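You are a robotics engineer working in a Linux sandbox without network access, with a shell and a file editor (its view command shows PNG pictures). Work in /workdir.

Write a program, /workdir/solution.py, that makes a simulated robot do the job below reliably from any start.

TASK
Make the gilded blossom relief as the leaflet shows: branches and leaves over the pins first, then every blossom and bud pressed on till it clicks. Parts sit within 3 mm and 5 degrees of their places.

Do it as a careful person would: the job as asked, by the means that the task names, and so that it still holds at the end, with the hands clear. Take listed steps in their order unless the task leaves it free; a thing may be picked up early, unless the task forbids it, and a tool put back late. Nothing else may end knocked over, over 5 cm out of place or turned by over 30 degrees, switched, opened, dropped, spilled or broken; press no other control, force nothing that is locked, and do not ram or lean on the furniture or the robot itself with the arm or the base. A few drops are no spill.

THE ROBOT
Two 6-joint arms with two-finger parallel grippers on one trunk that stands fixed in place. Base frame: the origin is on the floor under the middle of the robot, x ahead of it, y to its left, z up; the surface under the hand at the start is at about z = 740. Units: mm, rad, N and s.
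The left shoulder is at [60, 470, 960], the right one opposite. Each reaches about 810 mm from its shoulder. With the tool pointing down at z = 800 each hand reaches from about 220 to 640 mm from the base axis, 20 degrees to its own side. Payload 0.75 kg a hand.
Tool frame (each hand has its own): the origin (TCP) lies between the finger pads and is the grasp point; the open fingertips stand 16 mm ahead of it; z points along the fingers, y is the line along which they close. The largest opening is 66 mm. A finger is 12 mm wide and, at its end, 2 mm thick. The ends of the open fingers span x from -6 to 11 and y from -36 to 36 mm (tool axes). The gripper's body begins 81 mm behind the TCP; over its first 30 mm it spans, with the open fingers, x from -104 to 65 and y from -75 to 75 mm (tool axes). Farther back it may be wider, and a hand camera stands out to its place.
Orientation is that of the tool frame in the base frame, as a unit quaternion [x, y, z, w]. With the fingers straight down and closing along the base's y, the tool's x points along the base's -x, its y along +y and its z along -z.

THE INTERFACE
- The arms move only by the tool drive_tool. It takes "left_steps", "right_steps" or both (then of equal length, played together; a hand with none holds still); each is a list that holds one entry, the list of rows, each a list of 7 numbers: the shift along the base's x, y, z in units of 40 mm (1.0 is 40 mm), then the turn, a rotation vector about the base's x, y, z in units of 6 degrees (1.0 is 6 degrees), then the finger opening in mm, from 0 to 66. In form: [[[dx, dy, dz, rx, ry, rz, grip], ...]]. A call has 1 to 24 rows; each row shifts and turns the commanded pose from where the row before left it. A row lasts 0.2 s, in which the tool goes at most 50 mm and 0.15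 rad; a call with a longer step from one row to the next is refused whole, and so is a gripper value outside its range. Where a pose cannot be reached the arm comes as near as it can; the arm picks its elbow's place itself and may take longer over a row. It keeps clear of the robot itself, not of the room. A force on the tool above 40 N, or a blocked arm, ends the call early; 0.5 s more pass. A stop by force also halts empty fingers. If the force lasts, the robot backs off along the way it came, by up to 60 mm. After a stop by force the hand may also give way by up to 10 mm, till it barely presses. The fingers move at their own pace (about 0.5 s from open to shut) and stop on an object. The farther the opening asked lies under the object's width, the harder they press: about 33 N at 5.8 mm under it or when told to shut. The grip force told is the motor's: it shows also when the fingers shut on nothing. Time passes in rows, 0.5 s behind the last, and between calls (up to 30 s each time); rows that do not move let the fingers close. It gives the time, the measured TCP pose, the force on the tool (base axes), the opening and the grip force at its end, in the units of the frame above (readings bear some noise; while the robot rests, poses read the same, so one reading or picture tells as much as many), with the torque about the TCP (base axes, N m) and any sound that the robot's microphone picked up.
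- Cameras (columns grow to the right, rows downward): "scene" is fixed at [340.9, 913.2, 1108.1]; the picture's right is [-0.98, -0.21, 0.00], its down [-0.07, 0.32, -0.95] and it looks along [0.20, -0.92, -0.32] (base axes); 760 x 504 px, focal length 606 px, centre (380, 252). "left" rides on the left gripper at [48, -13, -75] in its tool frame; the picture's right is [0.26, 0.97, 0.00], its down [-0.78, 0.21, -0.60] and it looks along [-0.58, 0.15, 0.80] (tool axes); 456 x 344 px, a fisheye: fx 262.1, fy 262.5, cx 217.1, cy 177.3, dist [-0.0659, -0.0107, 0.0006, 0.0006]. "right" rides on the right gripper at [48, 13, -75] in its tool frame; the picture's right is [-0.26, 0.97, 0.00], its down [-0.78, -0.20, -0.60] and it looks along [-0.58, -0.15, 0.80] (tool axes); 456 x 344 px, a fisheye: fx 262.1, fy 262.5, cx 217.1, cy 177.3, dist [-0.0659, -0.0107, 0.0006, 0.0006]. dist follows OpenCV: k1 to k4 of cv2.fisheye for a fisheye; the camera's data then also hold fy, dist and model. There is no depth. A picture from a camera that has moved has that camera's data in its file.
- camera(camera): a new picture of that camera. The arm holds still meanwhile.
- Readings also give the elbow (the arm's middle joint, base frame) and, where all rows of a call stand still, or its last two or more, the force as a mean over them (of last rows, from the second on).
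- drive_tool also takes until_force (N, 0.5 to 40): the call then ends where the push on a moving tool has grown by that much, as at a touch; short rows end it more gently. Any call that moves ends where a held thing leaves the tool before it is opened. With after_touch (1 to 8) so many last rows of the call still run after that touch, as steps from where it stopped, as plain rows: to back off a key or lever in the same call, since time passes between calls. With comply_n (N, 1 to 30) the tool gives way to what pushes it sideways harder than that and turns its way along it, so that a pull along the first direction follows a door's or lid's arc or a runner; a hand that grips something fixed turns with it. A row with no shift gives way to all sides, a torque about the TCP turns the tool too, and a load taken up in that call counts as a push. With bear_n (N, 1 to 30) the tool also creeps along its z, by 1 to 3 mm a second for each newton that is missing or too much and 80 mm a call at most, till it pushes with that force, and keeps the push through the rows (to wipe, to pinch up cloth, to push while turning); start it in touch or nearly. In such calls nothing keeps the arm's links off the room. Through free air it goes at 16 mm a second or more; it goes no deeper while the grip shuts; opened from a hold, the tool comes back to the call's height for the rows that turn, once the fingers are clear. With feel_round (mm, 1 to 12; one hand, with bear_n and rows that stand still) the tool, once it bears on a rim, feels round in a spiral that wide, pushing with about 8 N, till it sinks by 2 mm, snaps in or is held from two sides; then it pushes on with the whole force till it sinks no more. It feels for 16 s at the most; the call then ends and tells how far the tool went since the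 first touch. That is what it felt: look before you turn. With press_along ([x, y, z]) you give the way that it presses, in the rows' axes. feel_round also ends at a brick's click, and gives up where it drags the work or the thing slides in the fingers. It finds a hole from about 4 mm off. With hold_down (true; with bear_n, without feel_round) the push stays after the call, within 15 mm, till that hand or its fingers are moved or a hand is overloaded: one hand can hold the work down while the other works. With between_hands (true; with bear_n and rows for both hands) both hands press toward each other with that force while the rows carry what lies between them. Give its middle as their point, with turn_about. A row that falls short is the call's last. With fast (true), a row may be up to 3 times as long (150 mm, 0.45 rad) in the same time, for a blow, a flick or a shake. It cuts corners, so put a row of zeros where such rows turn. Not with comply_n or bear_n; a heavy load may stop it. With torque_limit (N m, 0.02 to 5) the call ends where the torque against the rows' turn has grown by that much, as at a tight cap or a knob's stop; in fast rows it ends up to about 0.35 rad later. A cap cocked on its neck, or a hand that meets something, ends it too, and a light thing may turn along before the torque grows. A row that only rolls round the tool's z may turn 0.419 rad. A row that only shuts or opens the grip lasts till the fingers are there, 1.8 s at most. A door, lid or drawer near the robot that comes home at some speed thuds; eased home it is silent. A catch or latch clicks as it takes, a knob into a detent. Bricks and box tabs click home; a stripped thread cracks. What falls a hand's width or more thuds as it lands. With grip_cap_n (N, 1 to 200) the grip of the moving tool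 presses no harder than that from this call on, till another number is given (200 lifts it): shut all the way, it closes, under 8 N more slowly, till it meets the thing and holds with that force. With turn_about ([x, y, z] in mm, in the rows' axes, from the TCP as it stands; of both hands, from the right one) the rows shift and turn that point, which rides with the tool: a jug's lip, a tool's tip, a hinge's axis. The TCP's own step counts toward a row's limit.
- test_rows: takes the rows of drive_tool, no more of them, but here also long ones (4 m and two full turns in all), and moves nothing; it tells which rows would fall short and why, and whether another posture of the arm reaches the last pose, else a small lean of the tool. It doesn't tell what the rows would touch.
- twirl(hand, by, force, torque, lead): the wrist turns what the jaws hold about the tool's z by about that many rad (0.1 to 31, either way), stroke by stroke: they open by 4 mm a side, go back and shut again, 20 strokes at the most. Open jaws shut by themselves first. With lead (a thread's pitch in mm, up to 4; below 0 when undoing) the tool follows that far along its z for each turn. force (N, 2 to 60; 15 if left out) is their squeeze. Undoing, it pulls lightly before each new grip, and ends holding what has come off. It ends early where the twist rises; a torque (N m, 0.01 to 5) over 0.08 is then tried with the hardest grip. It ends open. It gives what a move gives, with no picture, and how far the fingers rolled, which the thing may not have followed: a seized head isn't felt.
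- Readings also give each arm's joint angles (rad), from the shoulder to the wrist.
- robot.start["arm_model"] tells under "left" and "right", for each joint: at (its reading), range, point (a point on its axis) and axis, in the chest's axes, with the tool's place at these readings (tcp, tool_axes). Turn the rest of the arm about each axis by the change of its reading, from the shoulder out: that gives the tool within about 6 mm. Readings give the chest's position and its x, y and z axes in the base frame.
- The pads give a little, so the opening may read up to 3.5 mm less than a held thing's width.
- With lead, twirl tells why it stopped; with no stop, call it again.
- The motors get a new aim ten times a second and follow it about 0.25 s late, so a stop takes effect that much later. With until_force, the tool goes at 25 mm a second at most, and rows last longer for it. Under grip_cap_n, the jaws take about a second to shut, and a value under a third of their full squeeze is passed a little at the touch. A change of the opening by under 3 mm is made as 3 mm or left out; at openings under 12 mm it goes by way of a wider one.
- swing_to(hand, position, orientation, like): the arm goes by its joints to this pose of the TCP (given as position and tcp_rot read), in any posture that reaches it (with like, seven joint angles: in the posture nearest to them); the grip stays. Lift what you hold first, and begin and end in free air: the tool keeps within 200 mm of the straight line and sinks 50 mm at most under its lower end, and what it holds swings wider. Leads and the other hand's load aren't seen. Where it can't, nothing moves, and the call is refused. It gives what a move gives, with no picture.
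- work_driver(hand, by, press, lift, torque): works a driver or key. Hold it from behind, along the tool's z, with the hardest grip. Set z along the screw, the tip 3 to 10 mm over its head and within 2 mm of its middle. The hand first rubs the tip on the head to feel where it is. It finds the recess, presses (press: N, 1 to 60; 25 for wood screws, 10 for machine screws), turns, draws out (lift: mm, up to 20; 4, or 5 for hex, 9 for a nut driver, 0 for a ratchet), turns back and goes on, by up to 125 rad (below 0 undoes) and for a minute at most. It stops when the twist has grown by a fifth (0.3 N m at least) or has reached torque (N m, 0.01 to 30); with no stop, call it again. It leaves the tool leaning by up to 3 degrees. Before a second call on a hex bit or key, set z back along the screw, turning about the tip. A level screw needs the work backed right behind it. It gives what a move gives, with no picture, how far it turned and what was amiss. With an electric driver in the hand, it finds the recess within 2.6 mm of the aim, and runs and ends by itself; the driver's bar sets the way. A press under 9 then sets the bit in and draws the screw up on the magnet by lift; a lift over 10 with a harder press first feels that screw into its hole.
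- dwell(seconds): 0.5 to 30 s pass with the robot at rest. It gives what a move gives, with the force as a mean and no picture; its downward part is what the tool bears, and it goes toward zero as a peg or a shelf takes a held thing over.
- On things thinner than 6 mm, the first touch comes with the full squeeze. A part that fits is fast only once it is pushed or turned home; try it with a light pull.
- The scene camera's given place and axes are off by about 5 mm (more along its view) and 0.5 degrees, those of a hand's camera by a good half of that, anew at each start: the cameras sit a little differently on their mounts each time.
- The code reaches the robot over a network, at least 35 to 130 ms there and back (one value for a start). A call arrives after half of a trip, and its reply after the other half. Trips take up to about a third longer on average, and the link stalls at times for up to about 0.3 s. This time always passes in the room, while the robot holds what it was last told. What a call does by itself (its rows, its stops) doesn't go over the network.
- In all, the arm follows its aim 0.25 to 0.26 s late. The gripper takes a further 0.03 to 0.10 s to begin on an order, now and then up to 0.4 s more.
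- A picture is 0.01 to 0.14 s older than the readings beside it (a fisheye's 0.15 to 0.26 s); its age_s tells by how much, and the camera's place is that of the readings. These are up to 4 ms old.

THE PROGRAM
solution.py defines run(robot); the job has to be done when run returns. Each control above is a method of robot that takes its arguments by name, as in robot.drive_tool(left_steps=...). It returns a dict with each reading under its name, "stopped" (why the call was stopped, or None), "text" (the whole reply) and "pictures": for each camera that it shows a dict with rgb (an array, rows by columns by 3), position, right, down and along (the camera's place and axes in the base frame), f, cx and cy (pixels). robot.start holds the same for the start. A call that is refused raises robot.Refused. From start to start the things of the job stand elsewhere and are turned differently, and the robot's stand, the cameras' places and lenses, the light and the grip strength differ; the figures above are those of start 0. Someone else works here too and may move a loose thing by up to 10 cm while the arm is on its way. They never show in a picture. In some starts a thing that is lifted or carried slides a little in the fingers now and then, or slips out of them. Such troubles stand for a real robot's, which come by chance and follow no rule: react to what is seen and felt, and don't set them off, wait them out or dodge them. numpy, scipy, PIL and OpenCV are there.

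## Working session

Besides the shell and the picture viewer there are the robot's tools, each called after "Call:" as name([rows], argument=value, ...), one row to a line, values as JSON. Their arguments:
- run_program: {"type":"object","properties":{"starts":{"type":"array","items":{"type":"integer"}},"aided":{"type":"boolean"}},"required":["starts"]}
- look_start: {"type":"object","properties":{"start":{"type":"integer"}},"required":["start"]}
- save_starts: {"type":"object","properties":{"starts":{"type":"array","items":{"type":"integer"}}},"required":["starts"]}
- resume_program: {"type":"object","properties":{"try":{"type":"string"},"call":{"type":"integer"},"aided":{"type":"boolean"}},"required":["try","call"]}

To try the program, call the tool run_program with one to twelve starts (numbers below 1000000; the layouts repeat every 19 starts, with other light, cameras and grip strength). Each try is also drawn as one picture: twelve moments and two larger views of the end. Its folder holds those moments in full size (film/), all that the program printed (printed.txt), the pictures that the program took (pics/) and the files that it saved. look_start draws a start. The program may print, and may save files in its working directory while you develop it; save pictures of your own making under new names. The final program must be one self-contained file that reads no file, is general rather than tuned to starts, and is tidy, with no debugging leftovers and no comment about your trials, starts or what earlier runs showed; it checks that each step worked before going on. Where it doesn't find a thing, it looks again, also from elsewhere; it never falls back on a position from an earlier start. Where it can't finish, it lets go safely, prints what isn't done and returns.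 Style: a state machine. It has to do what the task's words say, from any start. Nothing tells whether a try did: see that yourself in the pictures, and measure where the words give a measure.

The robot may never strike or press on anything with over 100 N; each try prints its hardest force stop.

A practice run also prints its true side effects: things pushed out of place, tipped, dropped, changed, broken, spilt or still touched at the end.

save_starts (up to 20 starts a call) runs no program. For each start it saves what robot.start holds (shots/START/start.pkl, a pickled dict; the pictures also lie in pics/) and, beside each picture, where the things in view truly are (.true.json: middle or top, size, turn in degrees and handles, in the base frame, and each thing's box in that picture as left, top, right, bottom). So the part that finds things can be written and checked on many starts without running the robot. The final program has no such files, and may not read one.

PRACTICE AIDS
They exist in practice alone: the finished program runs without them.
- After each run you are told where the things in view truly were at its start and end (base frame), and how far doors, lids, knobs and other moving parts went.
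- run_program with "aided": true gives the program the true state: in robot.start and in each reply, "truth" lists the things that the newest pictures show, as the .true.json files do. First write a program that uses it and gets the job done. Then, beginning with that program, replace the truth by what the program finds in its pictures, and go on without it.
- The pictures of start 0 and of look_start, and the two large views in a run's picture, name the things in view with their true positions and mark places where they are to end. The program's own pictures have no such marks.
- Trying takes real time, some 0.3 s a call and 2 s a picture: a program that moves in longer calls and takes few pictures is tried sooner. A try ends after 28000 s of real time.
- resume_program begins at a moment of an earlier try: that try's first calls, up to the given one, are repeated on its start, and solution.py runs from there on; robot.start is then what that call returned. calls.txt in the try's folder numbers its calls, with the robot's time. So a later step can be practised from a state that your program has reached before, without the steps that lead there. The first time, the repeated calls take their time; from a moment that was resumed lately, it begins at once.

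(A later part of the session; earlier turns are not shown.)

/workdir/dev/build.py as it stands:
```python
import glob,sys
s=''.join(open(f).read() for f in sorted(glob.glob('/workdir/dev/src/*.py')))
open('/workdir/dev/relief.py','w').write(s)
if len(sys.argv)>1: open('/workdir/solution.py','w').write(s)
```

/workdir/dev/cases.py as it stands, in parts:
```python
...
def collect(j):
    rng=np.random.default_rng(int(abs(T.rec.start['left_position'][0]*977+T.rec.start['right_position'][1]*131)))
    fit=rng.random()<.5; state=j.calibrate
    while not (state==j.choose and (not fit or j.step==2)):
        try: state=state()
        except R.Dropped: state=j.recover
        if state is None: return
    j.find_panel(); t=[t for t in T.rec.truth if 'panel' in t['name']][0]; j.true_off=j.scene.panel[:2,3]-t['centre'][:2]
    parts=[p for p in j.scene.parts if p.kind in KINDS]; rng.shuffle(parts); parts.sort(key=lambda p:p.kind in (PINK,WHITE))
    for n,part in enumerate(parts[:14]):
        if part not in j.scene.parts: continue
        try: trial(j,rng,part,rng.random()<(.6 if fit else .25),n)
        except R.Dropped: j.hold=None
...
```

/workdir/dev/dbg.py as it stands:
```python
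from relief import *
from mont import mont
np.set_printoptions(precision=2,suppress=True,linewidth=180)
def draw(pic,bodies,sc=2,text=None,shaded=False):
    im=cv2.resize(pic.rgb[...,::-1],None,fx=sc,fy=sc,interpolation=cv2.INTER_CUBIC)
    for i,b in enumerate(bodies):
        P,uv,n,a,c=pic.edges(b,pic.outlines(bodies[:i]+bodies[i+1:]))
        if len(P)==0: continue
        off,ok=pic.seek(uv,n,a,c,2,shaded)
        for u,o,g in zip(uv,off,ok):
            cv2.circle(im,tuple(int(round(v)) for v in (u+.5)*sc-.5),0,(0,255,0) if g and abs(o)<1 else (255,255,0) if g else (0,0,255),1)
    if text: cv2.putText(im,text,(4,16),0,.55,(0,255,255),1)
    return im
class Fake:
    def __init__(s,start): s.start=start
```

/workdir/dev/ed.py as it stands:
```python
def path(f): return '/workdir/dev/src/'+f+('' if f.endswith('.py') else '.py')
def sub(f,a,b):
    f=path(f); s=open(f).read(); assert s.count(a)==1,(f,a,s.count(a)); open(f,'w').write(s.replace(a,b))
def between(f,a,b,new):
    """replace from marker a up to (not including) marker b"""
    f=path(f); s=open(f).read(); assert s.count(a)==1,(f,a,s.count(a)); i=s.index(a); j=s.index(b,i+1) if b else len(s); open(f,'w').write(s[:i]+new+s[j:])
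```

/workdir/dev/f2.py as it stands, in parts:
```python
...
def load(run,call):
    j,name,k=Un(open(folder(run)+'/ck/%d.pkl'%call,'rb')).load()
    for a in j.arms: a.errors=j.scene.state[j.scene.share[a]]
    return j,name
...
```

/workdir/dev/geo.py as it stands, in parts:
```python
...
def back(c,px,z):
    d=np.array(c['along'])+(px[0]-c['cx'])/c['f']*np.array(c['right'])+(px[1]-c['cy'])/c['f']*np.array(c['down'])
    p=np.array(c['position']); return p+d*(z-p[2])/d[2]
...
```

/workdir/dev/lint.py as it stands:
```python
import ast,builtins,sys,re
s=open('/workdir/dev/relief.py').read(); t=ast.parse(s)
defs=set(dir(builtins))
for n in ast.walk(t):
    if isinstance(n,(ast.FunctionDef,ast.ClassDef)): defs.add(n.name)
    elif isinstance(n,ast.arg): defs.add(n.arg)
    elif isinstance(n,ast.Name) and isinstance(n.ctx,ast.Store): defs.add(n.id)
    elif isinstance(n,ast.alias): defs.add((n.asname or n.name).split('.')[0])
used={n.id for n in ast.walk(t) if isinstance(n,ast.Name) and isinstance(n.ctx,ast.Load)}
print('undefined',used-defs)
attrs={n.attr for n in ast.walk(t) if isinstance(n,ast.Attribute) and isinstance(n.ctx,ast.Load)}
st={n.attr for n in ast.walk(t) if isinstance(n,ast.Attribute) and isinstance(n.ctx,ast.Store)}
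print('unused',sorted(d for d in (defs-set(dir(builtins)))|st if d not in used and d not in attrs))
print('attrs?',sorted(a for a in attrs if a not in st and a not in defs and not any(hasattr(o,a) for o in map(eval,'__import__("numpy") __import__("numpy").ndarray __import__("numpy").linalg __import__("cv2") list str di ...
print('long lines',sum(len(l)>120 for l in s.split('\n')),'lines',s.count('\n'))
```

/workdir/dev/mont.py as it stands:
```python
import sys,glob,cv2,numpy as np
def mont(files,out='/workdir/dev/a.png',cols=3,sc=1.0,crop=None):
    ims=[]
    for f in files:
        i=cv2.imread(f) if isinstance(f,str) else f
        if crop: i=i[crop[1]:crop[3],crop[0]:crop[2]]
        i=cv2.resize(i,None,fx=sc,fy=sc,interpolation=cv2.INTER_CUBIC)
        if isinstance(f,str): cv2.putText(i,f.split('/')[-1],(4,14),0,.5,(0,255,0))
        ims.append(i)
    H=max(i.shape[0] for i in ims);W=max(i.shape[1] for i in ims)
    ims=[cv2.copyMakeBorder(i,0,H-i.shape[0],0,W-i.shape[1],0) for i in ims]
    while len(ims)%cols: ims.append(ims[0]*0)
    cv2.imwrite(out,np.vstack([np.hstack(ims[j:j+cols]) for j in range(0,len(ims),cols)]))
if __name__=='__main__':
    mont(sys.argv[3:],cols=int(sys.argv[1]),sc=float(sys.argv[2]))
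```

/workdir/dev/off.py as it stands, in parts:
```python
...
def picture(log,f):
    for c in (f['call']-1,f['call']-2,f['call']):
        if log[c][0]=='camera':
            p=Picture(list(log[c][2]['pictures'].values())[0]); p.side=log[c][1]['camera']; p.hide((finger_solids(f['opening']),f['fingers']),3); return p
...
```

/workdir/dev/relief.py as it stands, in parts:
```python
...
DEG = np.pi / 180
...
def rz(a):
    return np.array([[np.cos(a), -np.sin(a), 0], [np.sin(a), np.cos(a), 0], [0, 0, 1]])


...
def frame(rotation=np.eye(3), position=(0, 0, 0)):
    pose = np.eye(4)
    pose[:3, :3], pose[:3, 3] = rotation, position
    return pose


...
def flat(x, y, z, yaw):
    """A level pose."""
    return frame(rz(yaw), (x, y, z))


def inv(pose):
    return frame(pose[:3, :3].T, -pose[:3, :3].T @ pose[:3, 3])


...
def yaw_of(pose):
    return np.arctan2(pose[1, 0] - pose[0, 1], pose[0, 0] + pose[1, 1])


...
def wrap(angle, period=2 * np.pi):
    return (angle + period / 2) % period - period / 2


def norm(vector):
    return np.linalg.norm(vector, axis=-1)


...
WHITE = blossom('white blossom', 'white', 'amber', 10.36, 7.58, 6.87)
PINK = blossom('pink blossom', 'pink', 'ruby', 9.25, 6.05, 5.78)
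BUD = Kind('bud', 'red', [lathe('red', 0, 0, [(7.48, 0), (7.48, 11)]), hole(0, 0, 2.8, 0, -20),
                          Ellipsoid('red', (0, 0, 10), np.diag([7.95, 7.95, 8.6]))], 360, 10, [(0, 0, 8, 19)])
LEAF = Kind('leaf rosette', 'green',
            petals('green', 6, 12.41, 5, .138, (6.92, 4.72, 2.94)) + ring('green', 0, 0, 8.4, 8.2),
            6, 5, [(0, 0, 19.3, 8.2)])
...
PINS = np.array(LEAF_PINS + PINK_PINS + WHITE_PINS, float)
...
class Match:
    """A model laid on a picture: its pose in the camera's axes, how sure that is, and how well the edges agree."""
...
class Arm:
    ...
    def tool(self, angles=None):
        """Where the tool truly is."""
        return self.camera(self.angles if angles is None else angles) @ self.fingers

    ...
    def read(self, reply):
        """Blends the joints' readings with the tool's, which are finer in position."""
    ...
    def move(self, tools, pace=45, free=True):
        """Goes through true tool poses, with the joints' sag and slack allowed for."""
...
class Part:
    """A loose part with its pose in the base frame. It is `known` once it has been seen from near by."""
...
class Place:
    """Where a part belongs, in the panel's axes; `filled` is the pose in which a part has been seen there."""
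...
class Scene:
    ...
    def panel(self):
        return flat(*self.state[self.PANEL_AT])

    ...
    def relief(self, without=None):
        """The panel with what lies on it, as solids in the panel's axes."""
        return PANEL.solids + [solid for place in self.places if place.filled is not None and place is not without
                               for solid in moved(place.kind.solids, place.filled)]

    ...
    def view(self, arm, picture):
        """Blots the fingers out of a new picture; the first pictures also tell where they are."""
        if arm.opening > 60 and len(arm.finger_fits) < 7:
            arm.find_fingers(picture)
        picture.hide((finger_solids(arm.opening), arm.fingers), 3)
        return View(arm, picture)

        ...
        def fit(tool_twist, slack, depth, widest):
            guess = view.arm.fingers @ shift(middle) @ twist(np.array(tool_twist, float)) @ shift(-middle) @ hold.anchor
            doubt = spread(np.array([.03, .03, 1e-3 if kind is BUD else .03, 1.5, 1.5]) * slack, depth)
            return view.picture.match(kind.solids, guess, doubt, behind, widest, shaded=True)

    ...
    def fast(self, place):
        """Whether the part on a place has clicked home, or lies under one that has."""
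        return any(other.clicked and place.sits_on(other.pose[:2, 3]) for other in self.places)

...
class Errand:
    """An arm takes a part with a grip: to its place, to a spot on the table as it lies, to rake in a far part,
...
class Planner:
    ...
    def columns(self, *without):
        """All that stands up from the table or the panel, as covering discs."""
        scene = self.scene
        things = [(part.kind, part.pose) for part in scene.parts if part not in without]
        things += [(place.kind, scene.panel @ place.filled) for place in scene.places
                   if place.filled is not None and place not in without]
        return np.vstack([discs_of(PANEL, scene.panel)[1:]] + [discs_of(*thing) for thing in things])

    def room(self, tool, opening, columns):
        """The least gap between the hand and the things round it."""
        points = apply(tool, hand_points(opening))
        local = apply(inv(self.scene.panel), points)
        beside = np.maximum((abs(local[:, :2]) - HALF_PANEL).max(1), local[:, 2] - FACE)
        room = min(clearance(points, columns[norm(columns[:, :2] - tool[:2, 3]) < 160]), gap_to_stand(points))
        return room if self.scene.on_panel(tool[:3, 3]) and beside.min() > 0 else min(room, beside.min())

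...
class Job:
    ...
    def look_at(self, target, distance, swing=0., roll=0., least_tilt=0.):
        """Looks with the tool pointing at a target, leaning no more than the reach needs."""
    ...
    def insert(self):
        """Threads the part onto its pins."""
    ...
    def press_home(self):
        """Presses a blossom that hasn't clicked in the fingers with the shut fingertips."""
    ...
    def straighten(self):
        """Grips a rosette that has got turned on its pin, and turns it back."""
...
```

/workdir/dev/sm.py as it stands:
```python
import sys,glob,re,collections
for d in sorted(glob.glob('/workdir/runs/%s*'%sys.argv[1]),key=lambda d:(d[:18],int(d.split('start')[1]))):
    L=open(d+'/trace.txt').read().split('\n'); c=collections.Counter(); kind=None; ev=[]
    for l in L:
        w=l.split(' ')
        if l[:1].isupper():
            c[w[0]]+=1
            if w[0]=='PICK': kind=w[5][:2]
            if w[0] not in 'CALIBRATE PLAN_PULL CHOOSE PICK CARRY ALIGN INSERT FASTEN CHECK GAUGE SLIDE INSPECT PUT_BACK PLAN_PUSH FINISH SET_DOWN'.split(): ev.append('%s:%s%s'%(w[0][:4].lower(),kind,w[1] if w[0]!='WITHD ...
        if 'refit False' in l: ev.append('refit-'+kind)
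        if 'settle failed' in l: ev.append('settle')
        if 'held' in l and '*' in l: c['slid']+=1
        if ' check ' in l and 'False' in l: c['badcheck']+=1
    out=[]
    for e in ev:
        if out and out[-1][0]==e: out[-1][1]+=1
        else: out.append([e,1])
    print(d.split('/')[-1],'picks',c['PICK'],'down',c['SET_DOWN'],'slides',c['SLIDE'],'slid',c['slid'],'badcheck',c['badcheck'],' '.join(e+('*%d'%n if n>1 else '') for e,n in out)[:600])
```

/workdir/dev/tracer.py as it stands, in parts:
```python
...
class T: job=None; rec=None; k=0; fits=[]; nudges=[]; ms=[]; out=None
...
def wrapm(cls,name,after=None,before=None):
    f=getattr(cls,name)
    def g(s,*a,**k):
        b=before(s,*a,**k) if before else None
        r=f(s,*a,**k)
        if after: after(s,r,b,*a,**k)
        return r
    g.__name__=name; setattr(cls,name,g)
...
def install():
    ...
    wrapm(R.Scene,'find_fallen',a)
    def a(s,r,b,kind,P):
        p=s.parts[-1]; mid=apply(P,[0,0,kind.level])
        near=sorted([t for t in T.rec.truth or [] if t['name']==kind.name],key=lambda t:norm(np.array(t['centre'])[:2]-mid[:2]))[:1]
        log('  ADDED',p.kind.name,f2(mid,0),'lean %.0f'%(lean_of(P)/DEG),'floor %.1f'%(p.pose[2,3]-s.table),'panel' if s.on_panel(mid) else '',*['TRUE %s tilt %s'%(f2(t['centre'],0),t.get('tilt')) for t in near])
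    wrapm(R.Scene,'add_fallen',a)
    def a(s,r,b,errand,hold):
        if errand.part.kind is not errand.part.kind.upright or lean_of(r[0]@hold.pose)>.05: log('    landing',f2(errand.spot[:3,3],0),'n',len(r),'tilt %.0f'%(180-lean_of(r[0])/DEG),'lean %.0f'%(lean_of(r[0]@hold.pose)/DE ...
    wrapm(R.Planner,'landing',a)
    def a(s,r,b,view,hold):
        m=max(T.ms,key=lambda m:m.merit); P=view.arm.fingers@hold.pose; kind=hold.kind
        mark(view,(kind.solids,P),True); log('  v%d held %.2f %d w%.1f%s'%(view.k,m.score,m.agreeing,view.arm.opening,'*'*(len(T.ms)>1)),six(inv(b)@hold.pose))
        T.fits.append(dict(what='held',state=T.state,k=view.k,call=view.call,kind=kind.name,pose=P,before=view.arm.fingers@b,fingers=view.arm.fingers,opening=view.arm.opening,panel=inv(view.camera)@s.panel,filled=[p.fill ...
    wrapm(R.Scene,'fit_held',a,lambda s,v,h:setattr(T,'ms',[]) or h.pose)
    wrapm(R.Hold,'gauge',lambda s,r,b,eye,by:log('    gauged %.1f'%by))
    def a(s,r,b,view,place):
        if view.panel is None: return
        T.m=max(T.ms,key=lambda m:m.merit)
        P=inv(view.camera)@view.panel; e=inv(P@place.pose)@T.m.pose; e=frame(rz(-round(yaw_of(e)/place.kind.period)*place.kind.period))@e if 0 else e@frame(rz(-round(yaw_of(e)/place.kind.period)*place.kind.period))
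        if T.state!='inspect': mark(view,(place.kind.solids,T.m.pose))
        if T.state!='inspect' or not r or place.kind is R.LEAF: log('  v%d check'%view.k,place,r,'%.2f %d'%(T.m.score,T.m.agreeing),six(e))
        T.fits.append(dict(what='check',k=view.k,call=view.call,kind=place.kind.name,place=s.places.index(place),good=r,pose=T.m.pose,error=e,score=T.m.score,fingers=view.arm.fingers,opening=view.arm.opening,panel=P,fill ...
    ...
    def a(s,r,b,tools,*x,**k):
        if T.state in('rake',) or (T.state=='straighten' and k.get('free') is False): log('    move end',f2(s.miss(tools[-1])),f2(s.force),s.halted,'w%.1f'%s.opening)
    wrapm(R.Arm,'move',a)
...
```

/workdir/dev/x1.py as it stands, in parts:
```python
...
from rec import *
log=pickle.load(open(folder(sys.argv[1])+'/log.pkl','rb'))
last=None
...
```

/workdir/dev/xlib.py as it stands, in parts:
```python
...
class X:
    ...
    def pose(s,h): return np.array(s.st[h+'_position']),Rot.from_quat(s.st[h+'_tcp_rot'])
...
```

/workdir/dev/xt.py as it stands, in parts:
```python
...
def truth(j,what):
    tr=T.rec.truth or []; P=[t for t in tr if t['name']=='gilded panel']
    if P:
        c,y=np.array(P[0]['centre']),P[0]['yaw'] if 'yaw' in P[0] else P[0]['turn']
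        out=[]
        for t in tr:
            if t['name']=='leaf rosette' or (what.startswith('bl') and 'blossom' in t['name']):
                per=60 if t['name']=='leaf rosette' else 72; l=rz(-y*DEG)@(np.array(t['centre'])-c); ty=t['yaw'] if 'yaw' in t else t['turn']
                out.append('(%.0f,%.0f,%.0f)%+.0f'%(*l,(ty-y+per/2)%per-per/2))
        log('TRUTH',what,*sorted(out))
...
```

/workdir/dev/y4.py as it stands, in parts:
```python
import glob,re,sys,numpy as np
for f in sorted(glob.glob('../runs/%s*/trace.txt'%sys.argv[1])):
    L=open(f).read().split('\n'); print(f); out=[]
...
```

```bash
cd /workdir/runs; for r in 057_start421 057_start404 057_start78 057_start418; do echo "== $r"; grep -E "^(TRUTH|DISTURB|STRAIGHTEN)|settle failed|move end|check leaf.*False" $r/trace.txt | sed -E 's/ t[0-9]+ sb[0-9]+//' | tr '\n' ';' | sed 's/;TRUTH/\nTRUTH/g; s/;DISTURB/\n DISTURB/g; s/    move end//g; s/ False w/ w/g' | cut -c1-420; echo; done
```

```text
== 057_start421
  v81 check leaf rosette at (85, 0) False 0.00 0 [-0.0 0.0 0.0 0.0 0.0 0.0];  v162 check leaf rosette at (85, 0) False 0.00 0 [-0.0 -0.0 0.0 0.0 0.0 0.0];  v162 check leaf rosette at (-40, -87) False 0.00 0 [0.0 0.0 0.0 0.0 0.0 0.0]
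TRUTH after (-20,60,6)+0 (-41,-87,6)-1 (84,-1,6)+0
 DISTURB leaf rosette at (-20, 60) -9;STRAIGHTEN #1024; [0.0 -0.1 -0.3] [5.2 6.6 -1.4] w35.5
 DISTURB leaf rosette at (85, 0) 11;STRAIGHTEN #1036; [0.1 0.2 -0.4] [-4.3 -4.5 -3.2] w33.1
 DISTURB leaf rosette at (-40, -87) -7;STRAIGHTEN #1049; [-0.3 -0.1 -0.1] [4.1 7.5 -1.0] w33.1
TRUTH disturbed (-20,60,6)-10 (-41,-87,6)-8 (85,-1,6)+11;  v171 check leaf rosette at (85, 0) False 0.00 0 [0.0 0.0 0.0 0.0 0.0 0.0];  v171 check leaf rosette at (-40, -87) False 0.00 0 [0.0 0.0 0.0 0.0 0.0 0.0];  v172 check leaf rosette at (-40, -87) False 0.49 34 [1.5 -0.5 -9.0 -0.4 -0.0 0.6];STRAIGHTEN #1074; [0.3 -0.0 -0.2] [-5.7 -5.4 2.5] w35.5;  v176 check leaf rosette at (85, 0) False 0.00 0 [0.0 0.0 0.0 0.0 0
TRUTH after (-20,59,6)-1 (-40,-87,6)+0 (85,-1,6)+0
 DISTURB leaf rosette at (-20, 60) -27;STRAIGHTEN #1141; [-0.4 -0.4 0.1] [7.1 6.5 -3.4] w33.9; [0.1 -0.2 0.1] [-6.4 -6.1 0.8] w33.5; [0.4 0.3 -0.2] [-3.8 -4.4 -0.1] w33.5
 DISTURB leaf rosette at (85, 0) -23;STRAIGHTEN #1166; [0.1 0.4 -0.3] [3.7 4.1 -3.1] w33.1
 DISTURB leaf rosette at (-40, -87) 14;STRAIGHTEN #1178; [-0.3 -0.1 -0.2] [-2.5 -5.7 -0.3] w33.1
TRUTH disturbed (-20,59,6)-28 (-41,-87,6)+13 (85,-1,6)-23;  v198 check leaf rosette at (85, 0) False 0.00 0 [0.0 0.0 0.0 0.0 0.0 0.0];  v198 check leaf rosette at (-40, -87) False 0.00 0 [0.0 0.0 0.0 0.0 0.0 0.0];STRAIGHTEN #1199; [0.1 -0.1 -0.1] [-6.0 -6.3 1.5] w35.9;  v202 check leaf rosette at (85, 0) False 0.00 0 [0.0 0.0 -0.0 0.0 0.0 0.0];  v202 check leaf rosette at (-40, -87) False 0.00 0 [0.0 0.0 0.0 0.0 0.0 
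TRUTH after (-20,60,6)+0 (-41,-87,6)+0 (84,-1,6)+0;

== 057_start404
    settle failed [3.7 2.8 -1.3] False [-7.8 3.1 8.4];  v83 check leaf rosette at (-40, -87) False 0.32 41 [-0.5 0.6 -0.2 0.6 0.9 -0.6];  v84 check leaf rosette at (-40, -87) False 0.00 0 [0.0 0.0 0.0 0.0 0.0 0.0];  v168 check leaf rosette at (85, 0) False 0.00 0 [-0.0 -0.0 -0.0 0.0 0.0 0.0];  v168 check leaf rosette at (-40, -87) False 0.00 0 [0.0 0.0 0.0 0.0 0.0 0.0]
TRUTH after (-21,60,6)+1 (-40,-86,6)+0 (84,1,6)+0
 DISTURB leaf rosette at (-20, 60) -12;STRAIGHTEN #1060; [-0.2 0.8 -0.1] [3.0 -4.5 -1.9] w35.7
 DISTURB leaf rosette at (85, 0) 10;STRAIGHTEN #1074; [-0.3 0.1 -0.2] [-3.7 -3.9 -1.0] w35.7
 DISTURB leaf rosette at (-40, -87) -11;STRAIGHTEN #1088; [-0.1 -0.4 -0.2] [0.8 1.7 -2.7] w33.2
TRUTH disturbed (-21,60,6)-10 (-39,-86,6)-11 (84,1,6)+12;  v177 check leaf rosette at (85, 0) False 0.00 0 [0.0 0.0 0.0 0.0 0.0 0.0];  v177 check leaf rosette at (-40, -87) False 0.00 0 [0.0 0.0 0.0 0.0 0.0 0.0];STRAIGHTEN #1112; [0.3 -0.4 -0.1] [-1.8 2.5 -5.0] w35.3;  v181 check leaf rosette at (85, 0) False 0.59 24 [-0.5 1.3 13.3 0.5 -0.4 0.6];  v181 check leaf rosette at (-40, -87) False 0.22 24 [0.4 -0.4 -10.4 0.
TRUTH after (-21,61,6)+0 (-40,-87,6)+0 (84,1,6)+1
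 DISTURB leaf rosette at (-20, 60) 26;STRAIGHTEN #1181; [-0.2 0.3 -0.1] [4.8 -6.8 -3.0] w33.2
 DISTURB leaf rosette at (85, 0) 27;STRAIGHTEN #1195; [0.2 0.0 -0.2] [2.3 2.6 -0.7] w35.3; [0.2 -0.0 -0.4] [-4.3 -4.9 -0.5] w34.6; [1.0 0.5 -0.4] [-3.6 -3.4 0.0] w34.3
 DISTURB leaf rosette at (-40, -87) -23;STRAIGHTEN #1222; [0.6 -0.7 -0.4] [1.7 4.2 -2.1] w32.9
TRUTH disturbed (-21,61,6)+26 (-41,-87,6)-24 (84,-1,6)-30;  v202 check leaf rosette at (85, 0) False 0.00 0 [0.0 0.0 0.0 0.0 0.0 0.0];  v202 check leaf rosette at (-40, -87) False 0.00 0 [0.0 0.0 0.0 0.0 0.0 0.0];STRAIGHTEN #1243; [1.0 -0.4 -0.1] [-5.3 6.4 1.6] w33.2;  v206 check leaf rosette at (85, 0) False 0.62 20 [-0.8 1.6 -28.4 0.7 -0.7 0.7];  v206 check leaf rosette at (-40, -87) False 0.26 29 [-0.1 -0.4 -22.8 
TRUTH after (-20,60,6)+0 (-40,-86,6)+1 (85,0,6)+0;

== 057_start78
  v94 check leaf rosette at (85, 0) False 0.52 11 [0.4 0.1 0.8 0.4 -0.9 0.5];  v178 check leaf rosette at (85, 0) False 0.00 0 [0.0 0.0 0.0 0.0 0.0 0.0];  v178 check leaf rosette at (-40, -87) False 0.00 0 [0.0 0.0 0.0 0.0 0.0 0.0]
TRUTH after (-20,60,6)+0 (-40,-87,6)+0 (85,1,6)-1
 DISTURB leaf rosette at (-20, 60) -12;STRAIGHTEN #1252; [-0.7 0.1 -0.5] [0.1 -1.0 0.9] w35.7
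 DISTURB leaf rosette at (85, 0) -9;STRAIGHTEN #1265; [-0.5 0.2 -0.1] [0.7 1.6 -1.4] w33.1
 DISTURB leaf rosette at (-40, -87) -10;STRAIGHTEN #1279; [-0.1 -0.1 0.1] [1.9 4.1 -0.7] w35.4; [-0.0 0.2 -0.1] [-1.4 -2.8 0.0] w35.4
TRUTH disturbed (-21,60,6)-11 (-40,-87,6)-9 (85,1,6)-8;  v188 check leaf rosette at (85, 0) False 0.00 0 [0.0 0.0 0.0 0.0 0.0 0.0];  v188 check leaf rosette at (-40, -87) False 0.00 0 [0.0 0.0 0.0 0.0 0.0 0.0];STRAIGHTEN #1308; [-0.5 -0.0 -0.2] [2.3 -2.9 1.3] w35.7;  v192 check leaf rosette at (85, 0) False 0.57 12 [0.6 1.0 -3.3 0.7 -1.3 1.1];STRAIGHTEN #1329; [0.0 0.2 -0.0] [-1.1 -1.7 -1.2] w33.3;  v196 check leaf r
TRUTH after (-20,60,6)+0 (-40,-87,6)+0 (84,2,6)-1
 DISTURB leaf rosette at (-20, 60) 17;STRAIGHTEN #1372; [1.0 -0.1 0.1] [-6.4 -7.8 1.5] w35.7
 DISTURB leaf rosette at (85, 0) 22;STRAIGHTEN #1384; [0.2 -0.3 0.0] [1.6 2.5 0.4] w35.7
 DISTURB leaf rosette at (-40, -87) 12;STRAIGHTEN #1398; [0.1 -0.6 0.3] [1.4 2.8 -2.3] w33.1
TRUTH disturbed (-21,59,6)+17 (-41,-87,6)+13 (84,2,6)+22;  v209 check leaf rosette at (85, 0) False 0.00 0 [0.0 0.0 0.0 0.0 0.0 0.0];  v209 check leaf rosette at (-40, -87) False 0.00 0 [0.0 0.0 0.0 0.0 0.0 0.0];STRAIGHTEN #1421; [-0.2 -0.7 0.2] [5.3 7.1 -2.3] w35.7;  v213 check leaf rosette at (85, 0) False 0.00 0 [0.0 0.0 0.0 0.0 0.0 0.0];  v213 check leaf rosette at (-40, -87) False 0.00 0 [0.0 0.0 0.0 0.0 0.0 0.0
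TRUTH after (-21,60,6)+0 (-41,-87,6)+0 (85,1,6)+1;

== 057_start418
 [-0.7 -0.5 2.7] [0.5 -0.8 -4.5] w6.8; [0.9 0.2 0.1] [-7.4 1.1 2.2] w6.8; [-0.5 0.4 -1.2] [1.8 0.3 2.7] w6.8; [-1.0 0.4 -0.8] [5.8 -2.9 -3.4] w6.8;  v107 check leaf rosette at (85, 0) False 0.70 14 [0.3 0.8 -0.0 0.6 -1.6 0.1];  v107 check leaf rosette at (-40, -87) False 0.47 57 [0.3 0.1 0.3 0.3 0.4 -0.4];  v108 check leaf rosette at (-40, -87) False 0.00 0 [0.0 -0.0 -0.0 0.0 0.0 0.0];  v116 check leaf rosette at (85
TRUTH after (-20,59,6)+1 (-39,-87,6)+0 (85,1,6)+0
 DISTURB leaf rosette at (-20, 60) 7;STRAIGHTEN #1272; [0.3 -0.9 -0.1] [-5.3 7.9 3.0] w35.3
 DISTURB leaf rosette at (85, 0) 8;STRAIGHTEN #1286; [0.3 -0.0 -0.1] [1.9 1.4 0.4] w35.3
 DISTURB leaf rosette at (-40, -87) -11;STRAIGHTEN #1300; [-0.2 0.6 0.0] [0.5 -0.2 -0.8] w33.1
TRUTH disturbed (-20,61,6)+7 (-41,-87,6)-12 (85,-1,6)+8;  v210 check leaf rosette at (85, 0) False 0.00 0 [0.0 0.0 0.0 0.0 0.0 0.0];  v210 check leaf rosette at (-40, -87) False 0.00 0 [0.0 0.0 0.0 0.0 0.0 0.0];  v211 check leaf rosette at (-40, -87) False 0.55 46 [1.2 -0.7 -12.6 -0.5 -0.5 0.4];STRAIGHTEN #1326; [-0.5 0.5 0.1] [3.2 -5.3 -3.7] w35.3; [0.1 -0.2 -0.4] [-5.5 7.2 -0.7] w35.3;  v216 check leaf rosette at (
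TRUTH after (-20,61,6)+0 (-40,-86,6)-1 (85,-1,6)+0
 DISTURB leaf rosette at (-20, 60) 26;STRAIGHTEN #1396; [-0.2 -0.4 -0.1] [-6.4 9.1 3.9] w35.3
 DISTURB leaf rosette at (85, 0) 26;STRAIGHTEN #1410; [0.2 0.3 -0.5] [-2.1 -2.9 0.6] w35.3
 DISTURB leaf rosette at (-40, -87) -12;STRAIGHTEN #1424; [-0.7 0.2 -0.1] [-0.3 -0.7 -1.8] w33.1
TRUTH disturbed (-19,60,6)+26 (-40,-86,6)-12 (85,0,6)+25;  v234 check leaf rosette at (85, 0) False 0.00 0 [0.0 0.0 0.0 0.0 0.0 0.0];  v234 check leaf rosette at (-40, -87) False 0.00 0 [0.0 0.0 0.0 0.0 0.0 0.0];STRAIGHTEN #1445; [-0.2 -0.6 0.3] [-7.1 7.0 2.3] w33.1;  v238 check leaf rosette at (85, 0) False 0.62 18 [0.3 1.5 29.3 0.8 -0.6 1.6];  v238 check leaf rosette at (-40, -87) False 0.29 33 [0.4 -0.1 -11.7 0.8 
TRUTH after (-20,62,6)-1 (-40,-85,6)-1 (85,0,6)-1;
```

```bash
cd /workdir/dev; cat > z3.py <<'EOF'
"""truth yaw of blossoms relative to the panel, at the first and later sightings after seating"""
import pickle,sys,glob
from dbg import *
for d in sorted(glob.glob('../runs/%s*'%sys.argv[1])):
    log=pickle.load(open(d+'/log.pkl','rb')); hist={}
    for n,(name,k,r) in enumerate(log):
        tr=r.get('truth') or []; P=[t for t in tr if t['name']=='gilded panel']
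        if not P: continue
        c,y=np.array(P[0]['centre']),P[0]['yaw']
        for t in tr:
            if 'blossom' in t['name'] and abs(t['centre'][2]-776)<=1 and t['tilt']<2:
                l=(rz(-y*DEG)@(np.array(t['centre'])-c))[:2]; i=norm(PINS-l).argmin()
                if norm(PINS[i]-l)<3: hist.setdefault(tuple(PINS[i].astype(int).tolist()),[]).append((n,(t['yaw']-y+36)%72-36))
    print(d.split('/')[-1],' '.join('%s:%+.1f>%+.1f'%(p,np.mean([v for _,v in h[1:4]]),np.mean([v for _,v in h[-5:]])) for p,h in hist.items()).replace(', ',','))
EOF
python3 z3.py 057; python3 z3.py 056; grep -B12 "check white blossom at (-45" ../runs/057_start404/trace.txt | cut -c1-400; python3 sm.py 057; ./ev 057_start418 | head -30
```

```text
057_start404 (25,-55):+0.0>+0.0 (75,50):+0.0>+0.0 (-45,-35):-1.0>-4.0 (-105,-70):+2.0>+2.0 (-75,55):+0.0>-0.4 (30,85):+1.0>+1.0 (90,-50):+0.0>+0.0 (-88,-5):+1.0>+0.0
057_start418 (25,-55):+0.0>+0.0 (75,50):+0.0>+0.0 (-45,-35):+1.0>+0.2 (-105,-70):+1.0>+0.2 (-75,55):+1.0>+0.2 (90,-50):+0.0>-0.4 (20,8):+0.0>-0.4 (-88,-5):+0.0>+0.0
057_start421 (25,-55):+0.0>-0.4 (75,50):+1.0>+0.6 (-45,-35):+0.0>+0.6 (-105,-70):+3.0>+2.6 (-75,55):+3.0>+2.6 (30,85):+1.0>+0.6 (-88,-5):+0.0>-0.4 (-125,36):+0.0>-0.4
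057_start78 (25,-55):+0.0>-0.8 (75,50):+0.0>-0.8 (-45,-35):+1.0>+0.2 (-105,-70):+1.0>+1.0 (-75,55):-2.0>-2.0 (30,85):+1.0>+0.6 (90,-50):-1.0>-1.4 (-88,-5):+0.0>-0.8
056_start420 (25,-55):+0.0>+0.0 (75,50):+0.0>-0.2 (-45,-35):+0.0>+0.8 (-105,-70):+1.0>+0.4 (-75,55):+0.0>-0.2 (30,85):-1.0>-0.2 (90,-50):+0.0>+0.0 (-88,-5):-1.0>-1.2
056_start421 (25,-55):+0.0>-0.8 (75,50):+0.0>+0.2 (-45,-35):+0.0>+0.2 (-105,-70):+2.0>+1.2 (-75,55):+1.0>+1.2 (30,85):-2.0>-2.0 (-88,-5):+1.0>+0.2 (-125,36):+1.0>+1.0
    shut 32.2
CARRY #605 t746 sb0
ALIGN #607 t750 sb0
  v100 held 0.89 152 w32.2 [0.2 -0.0 -0.1 -0.0 0.4 0.8]
  v101 held 0.93 150 w32.2 [0.0 -0.7 0.6 0.5 -0.2 -0.6]
INSERT #612 t753 sb0
FASTEN #618 t759 sb0
  v102 held 0.97 168 w32.2 [-0.2 -0.4 -0.3 0.5 -0.2 -0.5]
   #622 drive_tool None ['heard: snap']
    [-1.7 0.4 39.3] [-2.8 -0.5 36.4]F1 [-0.5 -0.5 33.8]F1 [-0.3 -0.4 32.9]F1 [-0.5 -0.2 30.8]F3 P7[0.1 -0.5 29.3][2 4 8] P12[0.2 -0.5 28.5][5 10 11]!
    end[-0.2 0.0 28.5]
CHECK #626 t767 sb0
  v103 check white blossom at (-45, -35) True 0.92 157 [-0.4 -0.5 -0.8 0.2 0.2 -0.5]
057_start78 picks 25 down 5 slides 5 slid 6 badcheck 18 with:le*7 with:bu*3 trut:buafter dist:buleaf stra:bu#1252 dist:buleaf stra:bu#1265 dist:buleaf stra:bu#1279 trut:budisturbed stra:bu#1308 stra:bu#1329 stra:bu#1353 trut:buafter dist:buleaf stra:bu#1372 dist:buleaf stra:bu#1384 dist:buleaf stra:bu#1398 trut:budisturbed stra:bu#1421 stra:bu#1442 stra:bu#1466 trut:buafter
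057_start404 picks 25 down 5 slides 6 slid 5 badcheck 23 settle trut:buafter dist:buleaf stra:bu#1060 dist:buleaf stra:bu#1074 dist:buleaf stra:bu#1088 trut:budisturbed stra:bu#1112 stra:bu#1137 stra:bu#1161 trut:buafter dist:buleaf stra:bu#1181 dist:buleaf stra:bu#1195 dist:buleaf stra:bu#1222 trut:budisturbed stra:bu#1243 stra:bu#1267 stra:bu#1288 trut:buafter
057_start418 picks 30 down 7 slides 5 slid 6 badcheck 27 refit-le hunt:le#319 drag:le#455 hunt:le#464 drag:le#479 hunt:le#487 drag:le#501 plan:le#501 drag:be#530 plan:be#530 rake:be#541 trut:buafter dist:buleaf stra:bu#1272 dist:buleaf stra:bu#1286 dist:buleaf stra:bu#1300 trut:budisturbed stra:bu#1326 stra:bu#1357 stra:bu#1377 trut:buafter dist:buleaf stra:bu#1396 dist:buleaf stra:bu#1410 dist:buleaf stra:bu#1424 trut:budisturbed stra:bu#1445 stra:bu#1468 stra:bu#1487 trut:buafter
057_start421 picks 24 down 4 slides 5 slid 4 badcheck 24 with:pi trut:buafter dist:buleaf stra:bu#1024 dist:buleaf stra:bu#1036 dist:buleaf stra:bu#1049 trut:budisturbed stra:bu#1074 stra:bu#1095 stra:bu#1117 trut:buafter dist:buleaf stra:bu#1141 dist:buleaf stra:bu#1166 dist:buleaf stra:bu#1178 trut:budisturbed stra:bu#1199 stra:bu#1218 stra:bu#1238 stra:bu#1256 trut:buafter
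  v56 refit False 0.00 0 
v59 0.93   ADDED leaf [784 263 743] lean 3 0.0  TRUE [780 264 744] tilt 0
DRAG #455 sb0
v80 0.89   ADDED leaf [783 262 742] lean 2 0.0  TRUE [780 264 744] tilt 0
DRAG #479 sb1
v85 0.89   ADDED leaf [783 262 742] lean 3 0.0  TRUE [780 264 744] tilt 0
DRAG #501 sb2
DRAG #530 sb2
PICK #530 sb2 left bent [285 198 739] tilt 32 -> upright
```

```bash
cd /workdir/dev; cat > /tmp/e3.py <<'EOF'
import sys; sys.path.insert(0,'/workdir/dev')
from ed import sub,between
sub('b_shapes',"CLICKING = [BUD, PINK, WHITE]\n","CLICKING = [BUD, PINK, WHITE]\nPETALLED = [LEAF, PINK, WHITE]  # these sit on one pin, and their turn on it shows\n")
sub('e_scene',"if kind in (LEAF, PINK, WHITE) else (0,)","if kind in PETALLED else (0,)")
sub('e_scene',"""        guesses = [panel @ seat @ frame(rz(turn * DEG)) for turn in ((0, 15, -15, 30) if kind is LEAF else (0,))]
        match = max((view.picture.match(kind.solids, guess, doubt, [(self.relief(place), panel)]) for guess in guesses),
                    key=lambda rival: rival.merit)
""","""        others, match = [(self.relief(place), panel)], Match(panel @ seat, doubt)
        for turn in (0, .25, -.25, .5) if kind in PETALLED else (0,):
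            if match.score < .8:
                rival = view.picture.match(kind.solids, panel @ seat @ frame(rz(turn * kind.period)), doubt, others)
                match = max(match, rival, key=lambda fit: fit.merit)
""")
sub('g_job',"(place.kind is LEAF or not scene.fast(place))","(place.kind in PETALLED or not scene.fast(place))")
sub('g_job',"if place.kind is LEAF and abs(place.askew) > 3 * DEG and place.twists < 6 and not self.trouble:","if abs(place.askew) > 3 * DEG and place.twists < 6 and not self.trouble:")
sub('g_job',"Grips a rosette that has got turned on its pin, and turns it back.","Grips a rosette or blossom that has got turned on its pin, and turns it back while bearing lightly on it.")
sub('g_job',"arm.move([pin @ frame(rz(-place.askew)) @ inv(pin) @ arm.tool()], 5, free=False)","arm.move([pin @ flat(0, 0, -1, -place.askew) @ inv(pin) @ arm.tool()], 5, free=False)")
sub('g_job',"# a place whose rosette sits askew","# a place whose part sits askew")
sub('g_job',"""        print('Not done, as %s: %s.' % (self.trouble, ', '.join(undone)) if undone else 'The relief is made.')
""","""        askew = [str(place) for place in self.scene.places if abs(place.askew) > 5 * DEG]
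        print('Not done, as %s: %s.' % (self.trouble, ', '.join(undone)) if undone else 'All parts are on the panel.')
        if askew:
            print('Not done, as they sit askew: %s.' % ', '.join(askew))
""")
EOF
python3 /tmp/e3.py; python3 build.py; python3 lint.py; grep -n "LEAF, PINK, WHITE\|PETALLED" src/*.py
python3 - <<'EOF'
s=open('/workdir/dev/tracer.py').read()
s=s.replace("or place.kind is R.LEAF: log(","or abs(place.askew)>2*DEG: log(")
s=s.replace("    wrapm(R.Planner,'landing',a)\n","""    wrapm(R.Planner,'landing',a)
    def a(s,r,b,place):
        if r: t=s.scene.panel@place.filled@r[2]; log('    turning',place,'%.1f'%(place.askew/DEG),r[0].side,'tilt %.0f'%(r[1].tilt/DEG),'room %.1f'%min(s.room(x,r[1].opening,s.columns(place)) for x in (t,s.scene.panel@place.filled@frame(rz(-place.askew))@r[2])))
        else: log('    turning',place,'NO WAY')
    wrapm(R.Planner,'turning',a)
""")
open('/workdir/dev/tracer.py','w').write(s)
EOF
cat > xt.py <<'EOF'
"""dev only: after the job, turns parts off on purpose and lets the program put them right"""
import tracer
from tracer import *
tracer.checkpoint=lambda *a:None
R.Place.askew=property(lambda s:0. if s.filled is None else wrap(yaw_of(s.filled)-getattr(s,'bias',0),s.kind.period))
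def truth(j,what):
    seen={}
    for n,k,r in T.rec.log[::-1][:40]:
        tr=r.get('truth') or []; P=[t for t in tr if t['name']=='gilded panel']
        if not P: continue
        c,y=np.array(P[0]['centre']),P[0]['yaw']
        for t in tr:
            if t['name']=='leaf rosette' or 'blossom' in t['name']:
                per=60 if t['name']=='leaf rosette' else 72; l=rz(-y*DEG)@(np.array(t['centre'])-c); i=norm(PINS-l[:2]).argmin()
                seen.setdefault(i,((t['yaw']-y+per/2)%per-per/2,l[2],t['tilt']))
        if len([1 for m,_,_ in T.rec.log[::-1][:40] if m=='camera'])and len(seen)==13: break
    mine={norm(PINS-p.pose[:2,3]).argmin():p.askew/DEG for p in j.scene.places if p.kind in R.PETALLED}
    log('TRUTH',what,*['%d:%+.0f/%+.1f%s'%(i,v[0],mine[i],'' if v[2]<2 and round(v[1]) in(6,18) else '(z%.0f,t%d)'%v[1:]) for i,v in sorted(seen.items())])
def setup(j):
    rng=np.random.default_rng(int(abs(j.robot.start['left_position'][0])*10)); parts=[p for p in j.scene.places if p.kind in R.PETALLED]
    rounds=[(5,15)]; back=j.put_back
    def put_back():
        truth(j,'after')
        if not rounds:
            ptc=j.press_till_click; j.press_till_click=lambda f,pt:ptc((8,16,22,25),pt)
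            for p in j.scene.places:
                if p.kind in R.CLICKING:
                    j.arm.clicked=False; j.errand=R.Errand(j.arm,R.Part(p.kind,j.scene.panel@p.filled),None,p); j.press_home(); log('REPRESS',p,j.arm.clicked)
            j.arm.grip=R.OPEN; j.look_at(j.scene.panel[:2,3],200); truth(j,'pressed')
            return back
        lo,hi=rounds.pop(0)
        for p in parts:
            p.bias=rng.uniform(lo,hi)*rng.choice([-1,1])*DEG; p.twists=0; log('DISTURB',p,'%.0f'%(p.bias/DEG)); j.turned=p; j.straighten()
            p.bias=0; p.twists=0; p.filled=p.pose
        j.look_at(j.scene.panel[:2,3],200); truth(j,'disturbed')
        return j.inspect
    j.put_back=put_back; j.run()
def run(robot): tracer.run(robot,setup)
EOF
python3 -c "import xt"; cat ../solution.py
```

```text
undefined set()
unused ['_', '__str__']
attrs? ['Refused', 'as_matrix', 'as_rotvec', 'default_rng', 'drive_tool', 'from_matrix', 'from_quat', 'uniform']
long lines 0 lines 2282
src/b_shapes.py:201:PETALLED = [LEAF, PINK, WHITE]  # these sit on one pin, and their turn on it shows
src/e_scene.py:178:        turns = (0, .33, -.33) if kind in PETALLED else (0,)
src/e_scene.py:256:        for turn in (0, .25, -.25, .5) if kind in PETALLED else (0,):
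src/g_job.py:629:                  if place.filled is not None and (place.kind in PETALLED or not scene.fast(place))]
import sys; sys.path.insert(0,'/workdir/dev')
from xt import run
```

Call:
run_program(starts=[421,404,78,418], aided=true)

```text
start 421: the program ran to its end; ended at 2041 s after 1709 calls; force stops 0; side effects: none; picture: runs/058_start421/film.png
truly, at the start (base frame, mm): gilded panel middle [549.0, 2.0, 758.0], turned -90.0 degrees; thick branch middle [470.0, 272.0, 744.0], turned -101.0 degrees; long branch middle [631.0, 319.0, 744.0], turned -113.0 degrees; forked branch middle [503.0, 479.0, 744.0], turned -71.0 degrees; bent branch middle [404.0, 299.0, 744.0], turned -102.0 degrees; leaf rosette middle [634.0, 207.0, 744.0], turned -76.0 degrees; leaf rosette middle [729.0, 231.0, 744.0], turned -71.0 degrees; leaf rosette middle [674.0, 308.0, 744.0], turned -75.0 degrees; white blossom middle [341.0, -80.0, 747.0], turned -120.0 degrees; white blossom middle [532.0, -265.0, 747.0], turned -63.0 degrees; white blossom middle [687.0, -340.0, 747.0], turned -60.0 degrees; white blossom middle [396.0, -397.0, 747.0], turned -32.0 degrees; white blossom middle [644.0, -228.0, 747.0], turned 36.0 degrees; pink blossom middle [372.0, -168.0, 747.0], turned 45.0 degrees; pink blossom middle [580.0, -326.0, 747.0], turned 83.0 degrees; pink blossom middle [582.0, -206.0, 747.0], turned 122.0 degrees
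truly, at the end (base frame, mm): gilded panel middle [538.0, -1.0, 758.0], turned -89.0 degrees; thick branch middle [475.0, 79.0, 764.0], turned -89.0 degrees; long branch middle [577.0, -63.0, 764.0], turned -89.0 degrees; forked branch middle [561.0, 77.0, 764.0], turned -89.0 degrees; bent branch middle [497.0, -62.0, 764.0], turned -89.0 degrees; leaf rosette middle [597.0, 20.0, 764.0], turned -90.0 degrees; leaf rosette middle [449.0, 37.0, 764.0], turned 150.0 degrees; white blossom middle [502.0, 43.0, 776.0], turned -88.0 degrees; white blossom middle [591.0, 75.0, 776.0], turned -17.0 degrees; white blossom middle [589.0, -75.0, 776.0], turned 55.0 degrees; white blossom middle [466.0, 103.0, 776.0], turned 56.0 degrees; pink blossom middle [546.0, -21.0, 776.0], turned 127.0 degrees; pink blossom middle [531.0, 87.0, 776.0], turned 127.0 degrees; pink blossom middle [571.0, 125.0, 776.0], turned -162.0 degrees; pink blossom middle [623.0, -29.0, 776.0], turned -161.0 degrees; red bud middle [450.0, 37.0, 778.0], turned -22.0 degrees
All parts are on the panel.
calls 1709 views 266 clock 2040.8 cpu 144 wall 2459

start 404: the program ran to its end; ended at 2202 s after 1812 calls; force stops 0; side effects: none; picture: runs/058_start404/film.png
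truly, at the start (base frame, mm): gilded panel middle [496.0, 37.0, 758.0], turned -83.0 degrees; thick branch middle [438.0, 298.0, 744.0], turned -114.0 degrees; long branch middle [595.0, 317.0, 744.0], turned -124.0 degrees; forked branch middle [489.0, 496.0, 744.0], turned -77.0 degrees; bent branch middle [527.0, 316.0, 744.0], turned -98.0 degrees; leaf rosette middle [669.0, 215.0, 744.0], turned -109.0 degrees; leaf rosette middle [664.0, 294.0, 744.0], turned -79.0 degrees; leaf rosette middle [724.0, 319.0, 744.0], turned -68.0 degrees; white blossom middle [319.0, -79.0, 747.0], turned -103.0 degrees; white blossom middle [511.0, -262.0, 747.0], turned -49.0 degrees; white blossom middle [711.0, -226.0, 747.0], turned -56.0 degrees; white blossom middle [320.0, -296.0, 747.0], turned -24.0 degrees; white blossom middle [649.0, -183.0, 747.0], turned 34.0 degrees; pink blossom middle [416.0, -191.0, 747.0], turned 72.0 degrees; pink blossom middle [515.0, -375.0, 747.0], turned 117.0 degrees; pink blossom middle [569.0, -198.0, 747.0], turned 123.0 degrees
truly, at the end (base frame, mm): gilded panel middle [494.0, 31.0, 758.0], turned -83.0 degrees; thick branch middle [424.0, 104.0, 764.0], turned -83.0 degrees; long branch middle [539.0, -27.0, 764.0], turned -83.0 degrees; forked branch middle [510.0, 111.0, 764.0], turned -83.0 degrees; bent branch middle [459.0, -34.0, 764.0], turned -83.0 degrees; leaf rosette middle [402.0, 61.0, 764.0], turned 158.0 degrees; leaf rosette middle [550.0, 58.0, 764.0], turned -143.0 degrees; leaf rosette middle [503.0, -53.0, 764.0], turned -143.0 degrees; white blossom middle [442.0, 0.0, 776.0], turned -84.0 degrees; white blossom middle [454.0, 72.0, 776.0], turned 61.0 degrees; white blossom middle [540.0, 112.0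, 776.0], turned -10.0 degrees; white blossom middle [552.0, -37.0, 776.0], turned 60.0 degrees; white blossom middle [412.0, 128.0, 776.0], turned 132.0 degrees; pink blossom middle [454.0, -64.0, 776.0], turned 131.0 degrees; pink blossom middle [581.0, 11.0, 776.0], turned 133.0 degrees; pink blossom middle [479.0, 118.0, 776.0], turned 133.0 degrees
All parts are on the panel.
calls 1812 views 284 clock 2201.9 cpu 164 wall 2610

start 78: the program ran to its end; ended at 2187 s after 1847 calls; force stops 0; side effects: none; picture: runs/058_start78/film.png
truly, at the start (base frame, mm): gilded panel middle [550.0, 16.0, 758.0], turned -92.0 degrees; thick branch middle [382.0, 278.0, 744.0], turned -149.0 degrees; long branch middle [622.0, 291.0, 744.0], turned -122.0 degrees; forked branch middle [441.0, 474.0, 744.0], turned -100.0 degrees; bent branch middle [510.0, 308.0, 744.0], turned -85.0 degrees; leaf rosette middle [696.0, 215.0, 744.0], turned -89.0 degrees; leaf rosette middle [686.0, 289.0, 744.0], turned -63.0 degrees; leaf rosette middle [680.0, 388.0, 744.0], turned -32.0 degrees; white blossom middle [355.0, -162.0, 747.0], turned -67.0 degrees; white blossom middle [447.0, -190.0, 747.0], turned -29.0 degrees; white blossom middle [502.0, -255.0, 747.0], turned -4.0 degrees; white blossom middle [428.0, -422.0, 747.0], turned -25.0 degrees; white blossom middle [642.0, -221.0, 747.0], turned 20.0 degrees; pink blossom middle [440.0, -249.0, 747.0], turned 65.0 degrees; pink blossom middle [564.0, -309.0, 747.0], turned 107.0 degrees; pink blossom middle [576.0, -219.0, 747.0], turned 109.0 degrees
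truly, at the end (base frame, mm): gilded panel middle [545.0, 3.0, 758.0], turned -93.0 degrees; thick branch middle [489.0, 86.0, 764.0], turned -93.0 degrees; long branch middle [580.0, -62.0, 764.0], turned -93.0 degrees; forked branch middle [575.0, 79.0, 764.0], turned -93.0 degrees; bent branch middle [499.0, -55.0, 764.0], turned -93.0 degrees; leaf rosette middle [540.0, -82.0, 764.0], turned -154.0 degrees; leaf rosette middle [606.0, 19.0, 764.0], turned -93.0 degrees; leaf rosette middle [460.0, 47.0, 764.0], turned -152.0 degrees; white blossom middle [513.0, 50.0, 776.0], turned -21.0 degrees; white blossom middle [591.0, -75.0, 776.0], turned 51.0 degrees; white blossom middle [481.0, 112.0, 776.0], turned 50.0 degrees; white blossom middle [489.0, -19.0, 776.0], turned 52.0 degrees; white blossom middle [604.0, 75.0, 776.0], turned 50.0 degrees; pink blossom middle [490.0, -84.0, 776.0], turned 122.0 degrees; pink blossom middle [628.0, -32.0, 776.0], turned 123.0 degrees; pink blossom middle [545.0, 91.0, 776.0], turned 123.0 degrees
All parts are on the panel.
calls 1847 views 285 clock 2187.3 cpu 161 wall 2667

start 418: the program ran to its end; ended at 2194 s after 1833 calls; force stops 0; side effects: none; picture: runs/058_start418/film.png
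truly, at the start (base frame, mm): gilded panel middle [536.0, -75.0, 758.0], turned -91.0 degrees; thick branch middle [387.0, 198.0, 744.0], turned -126.0 degrees; long branch middle [606.0, 191.0, 744.0], turned -132.0 degrees; forked branch middle [356.0, 370.0, 744.0], turned -98.0 degrees; bent branch middle [528.0, 211.0, 744.0], turned -83.0 degrees; leaf rosette middle [620.0, 125.0, 744.0], turned -111.0 degrees; leaf rosette middle [696.0, 197.0, 744.0], turned -66.0 degrees; leaf rosette middle [710.0, 306.0, 744.0], turned 0.0 degrees; white blossom middle [366.0, -298.0, 747.0], turned -85.0 degrees; white blossom middle [505.0, -373.0, 747.0], turned -57.0 degrees; white blossom middle [579.0, -425.0, 747.0], turned -44.0 degrees; white blossom middle [502.0, -548.0, 747.0], turned -11.0 degrees; white blossom middle [736.0, -284.0, 747.0], turned 12.0 degrees; pink blossom middle [442.0, -322.0, 747.0], turned 53.0 degrees; pink blossom middle [395.0, -411.0, 747.0], turned 94.0 degrees; pink blossom middle [614.0, -294.0, 747.0], turned 122.0 degrees
truly, at the end (base frame, mm): gilded panel middle [537.0, -71.0, 758.0], turned -92.0 degrees; thick branch middle [479.0, 12.0, 764.0], turned -92.0 degrees; long branch middle [574.0, -135.0, 764.0], turned -92.0 degrees; forked branch middle [565.0, 6.0, 764.0], turned -92.0 degrees; bent branch middle [493.0, -130.0, 764.0], turned -92.0 degrees; leaf rosette middle [451.0, -28.0, 764.0], turned 148.0 degrees; leaf rosette middle [534.0, -156.0, 764.0], turned -152.0 degrees; leaf rosette middle [597.0, -53.0, 764.0], turned -32.0 degrees; white blossom middle [482.0, -94.0, 776.0], turned -20.0 degrees; white blossom middle [504.0, -25.0, 776.0], turned 52.0 degrees; white blossom middle [471.0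, 36.0, 776.0], turned 53.0 degrees; white blossom middle [585.0, -147.0, 776.0], turned 123.0 degrees; white blossom middle [595.0, 3.0, 776.0], turned 54.0 degrees; pink blossom middle [485.0, -159.0, 776.0], turned 124.0 degrees; pink blossom middle [545.0, -91.0, 776.0], turned 52.0 degrees; pink blossom middle [535.0, 17.0, 776.0], turned 125.0 degrees
All parts are on the panel.
calls 1833 views 284 clock 2194.1 cpu 160 wall 2552
```

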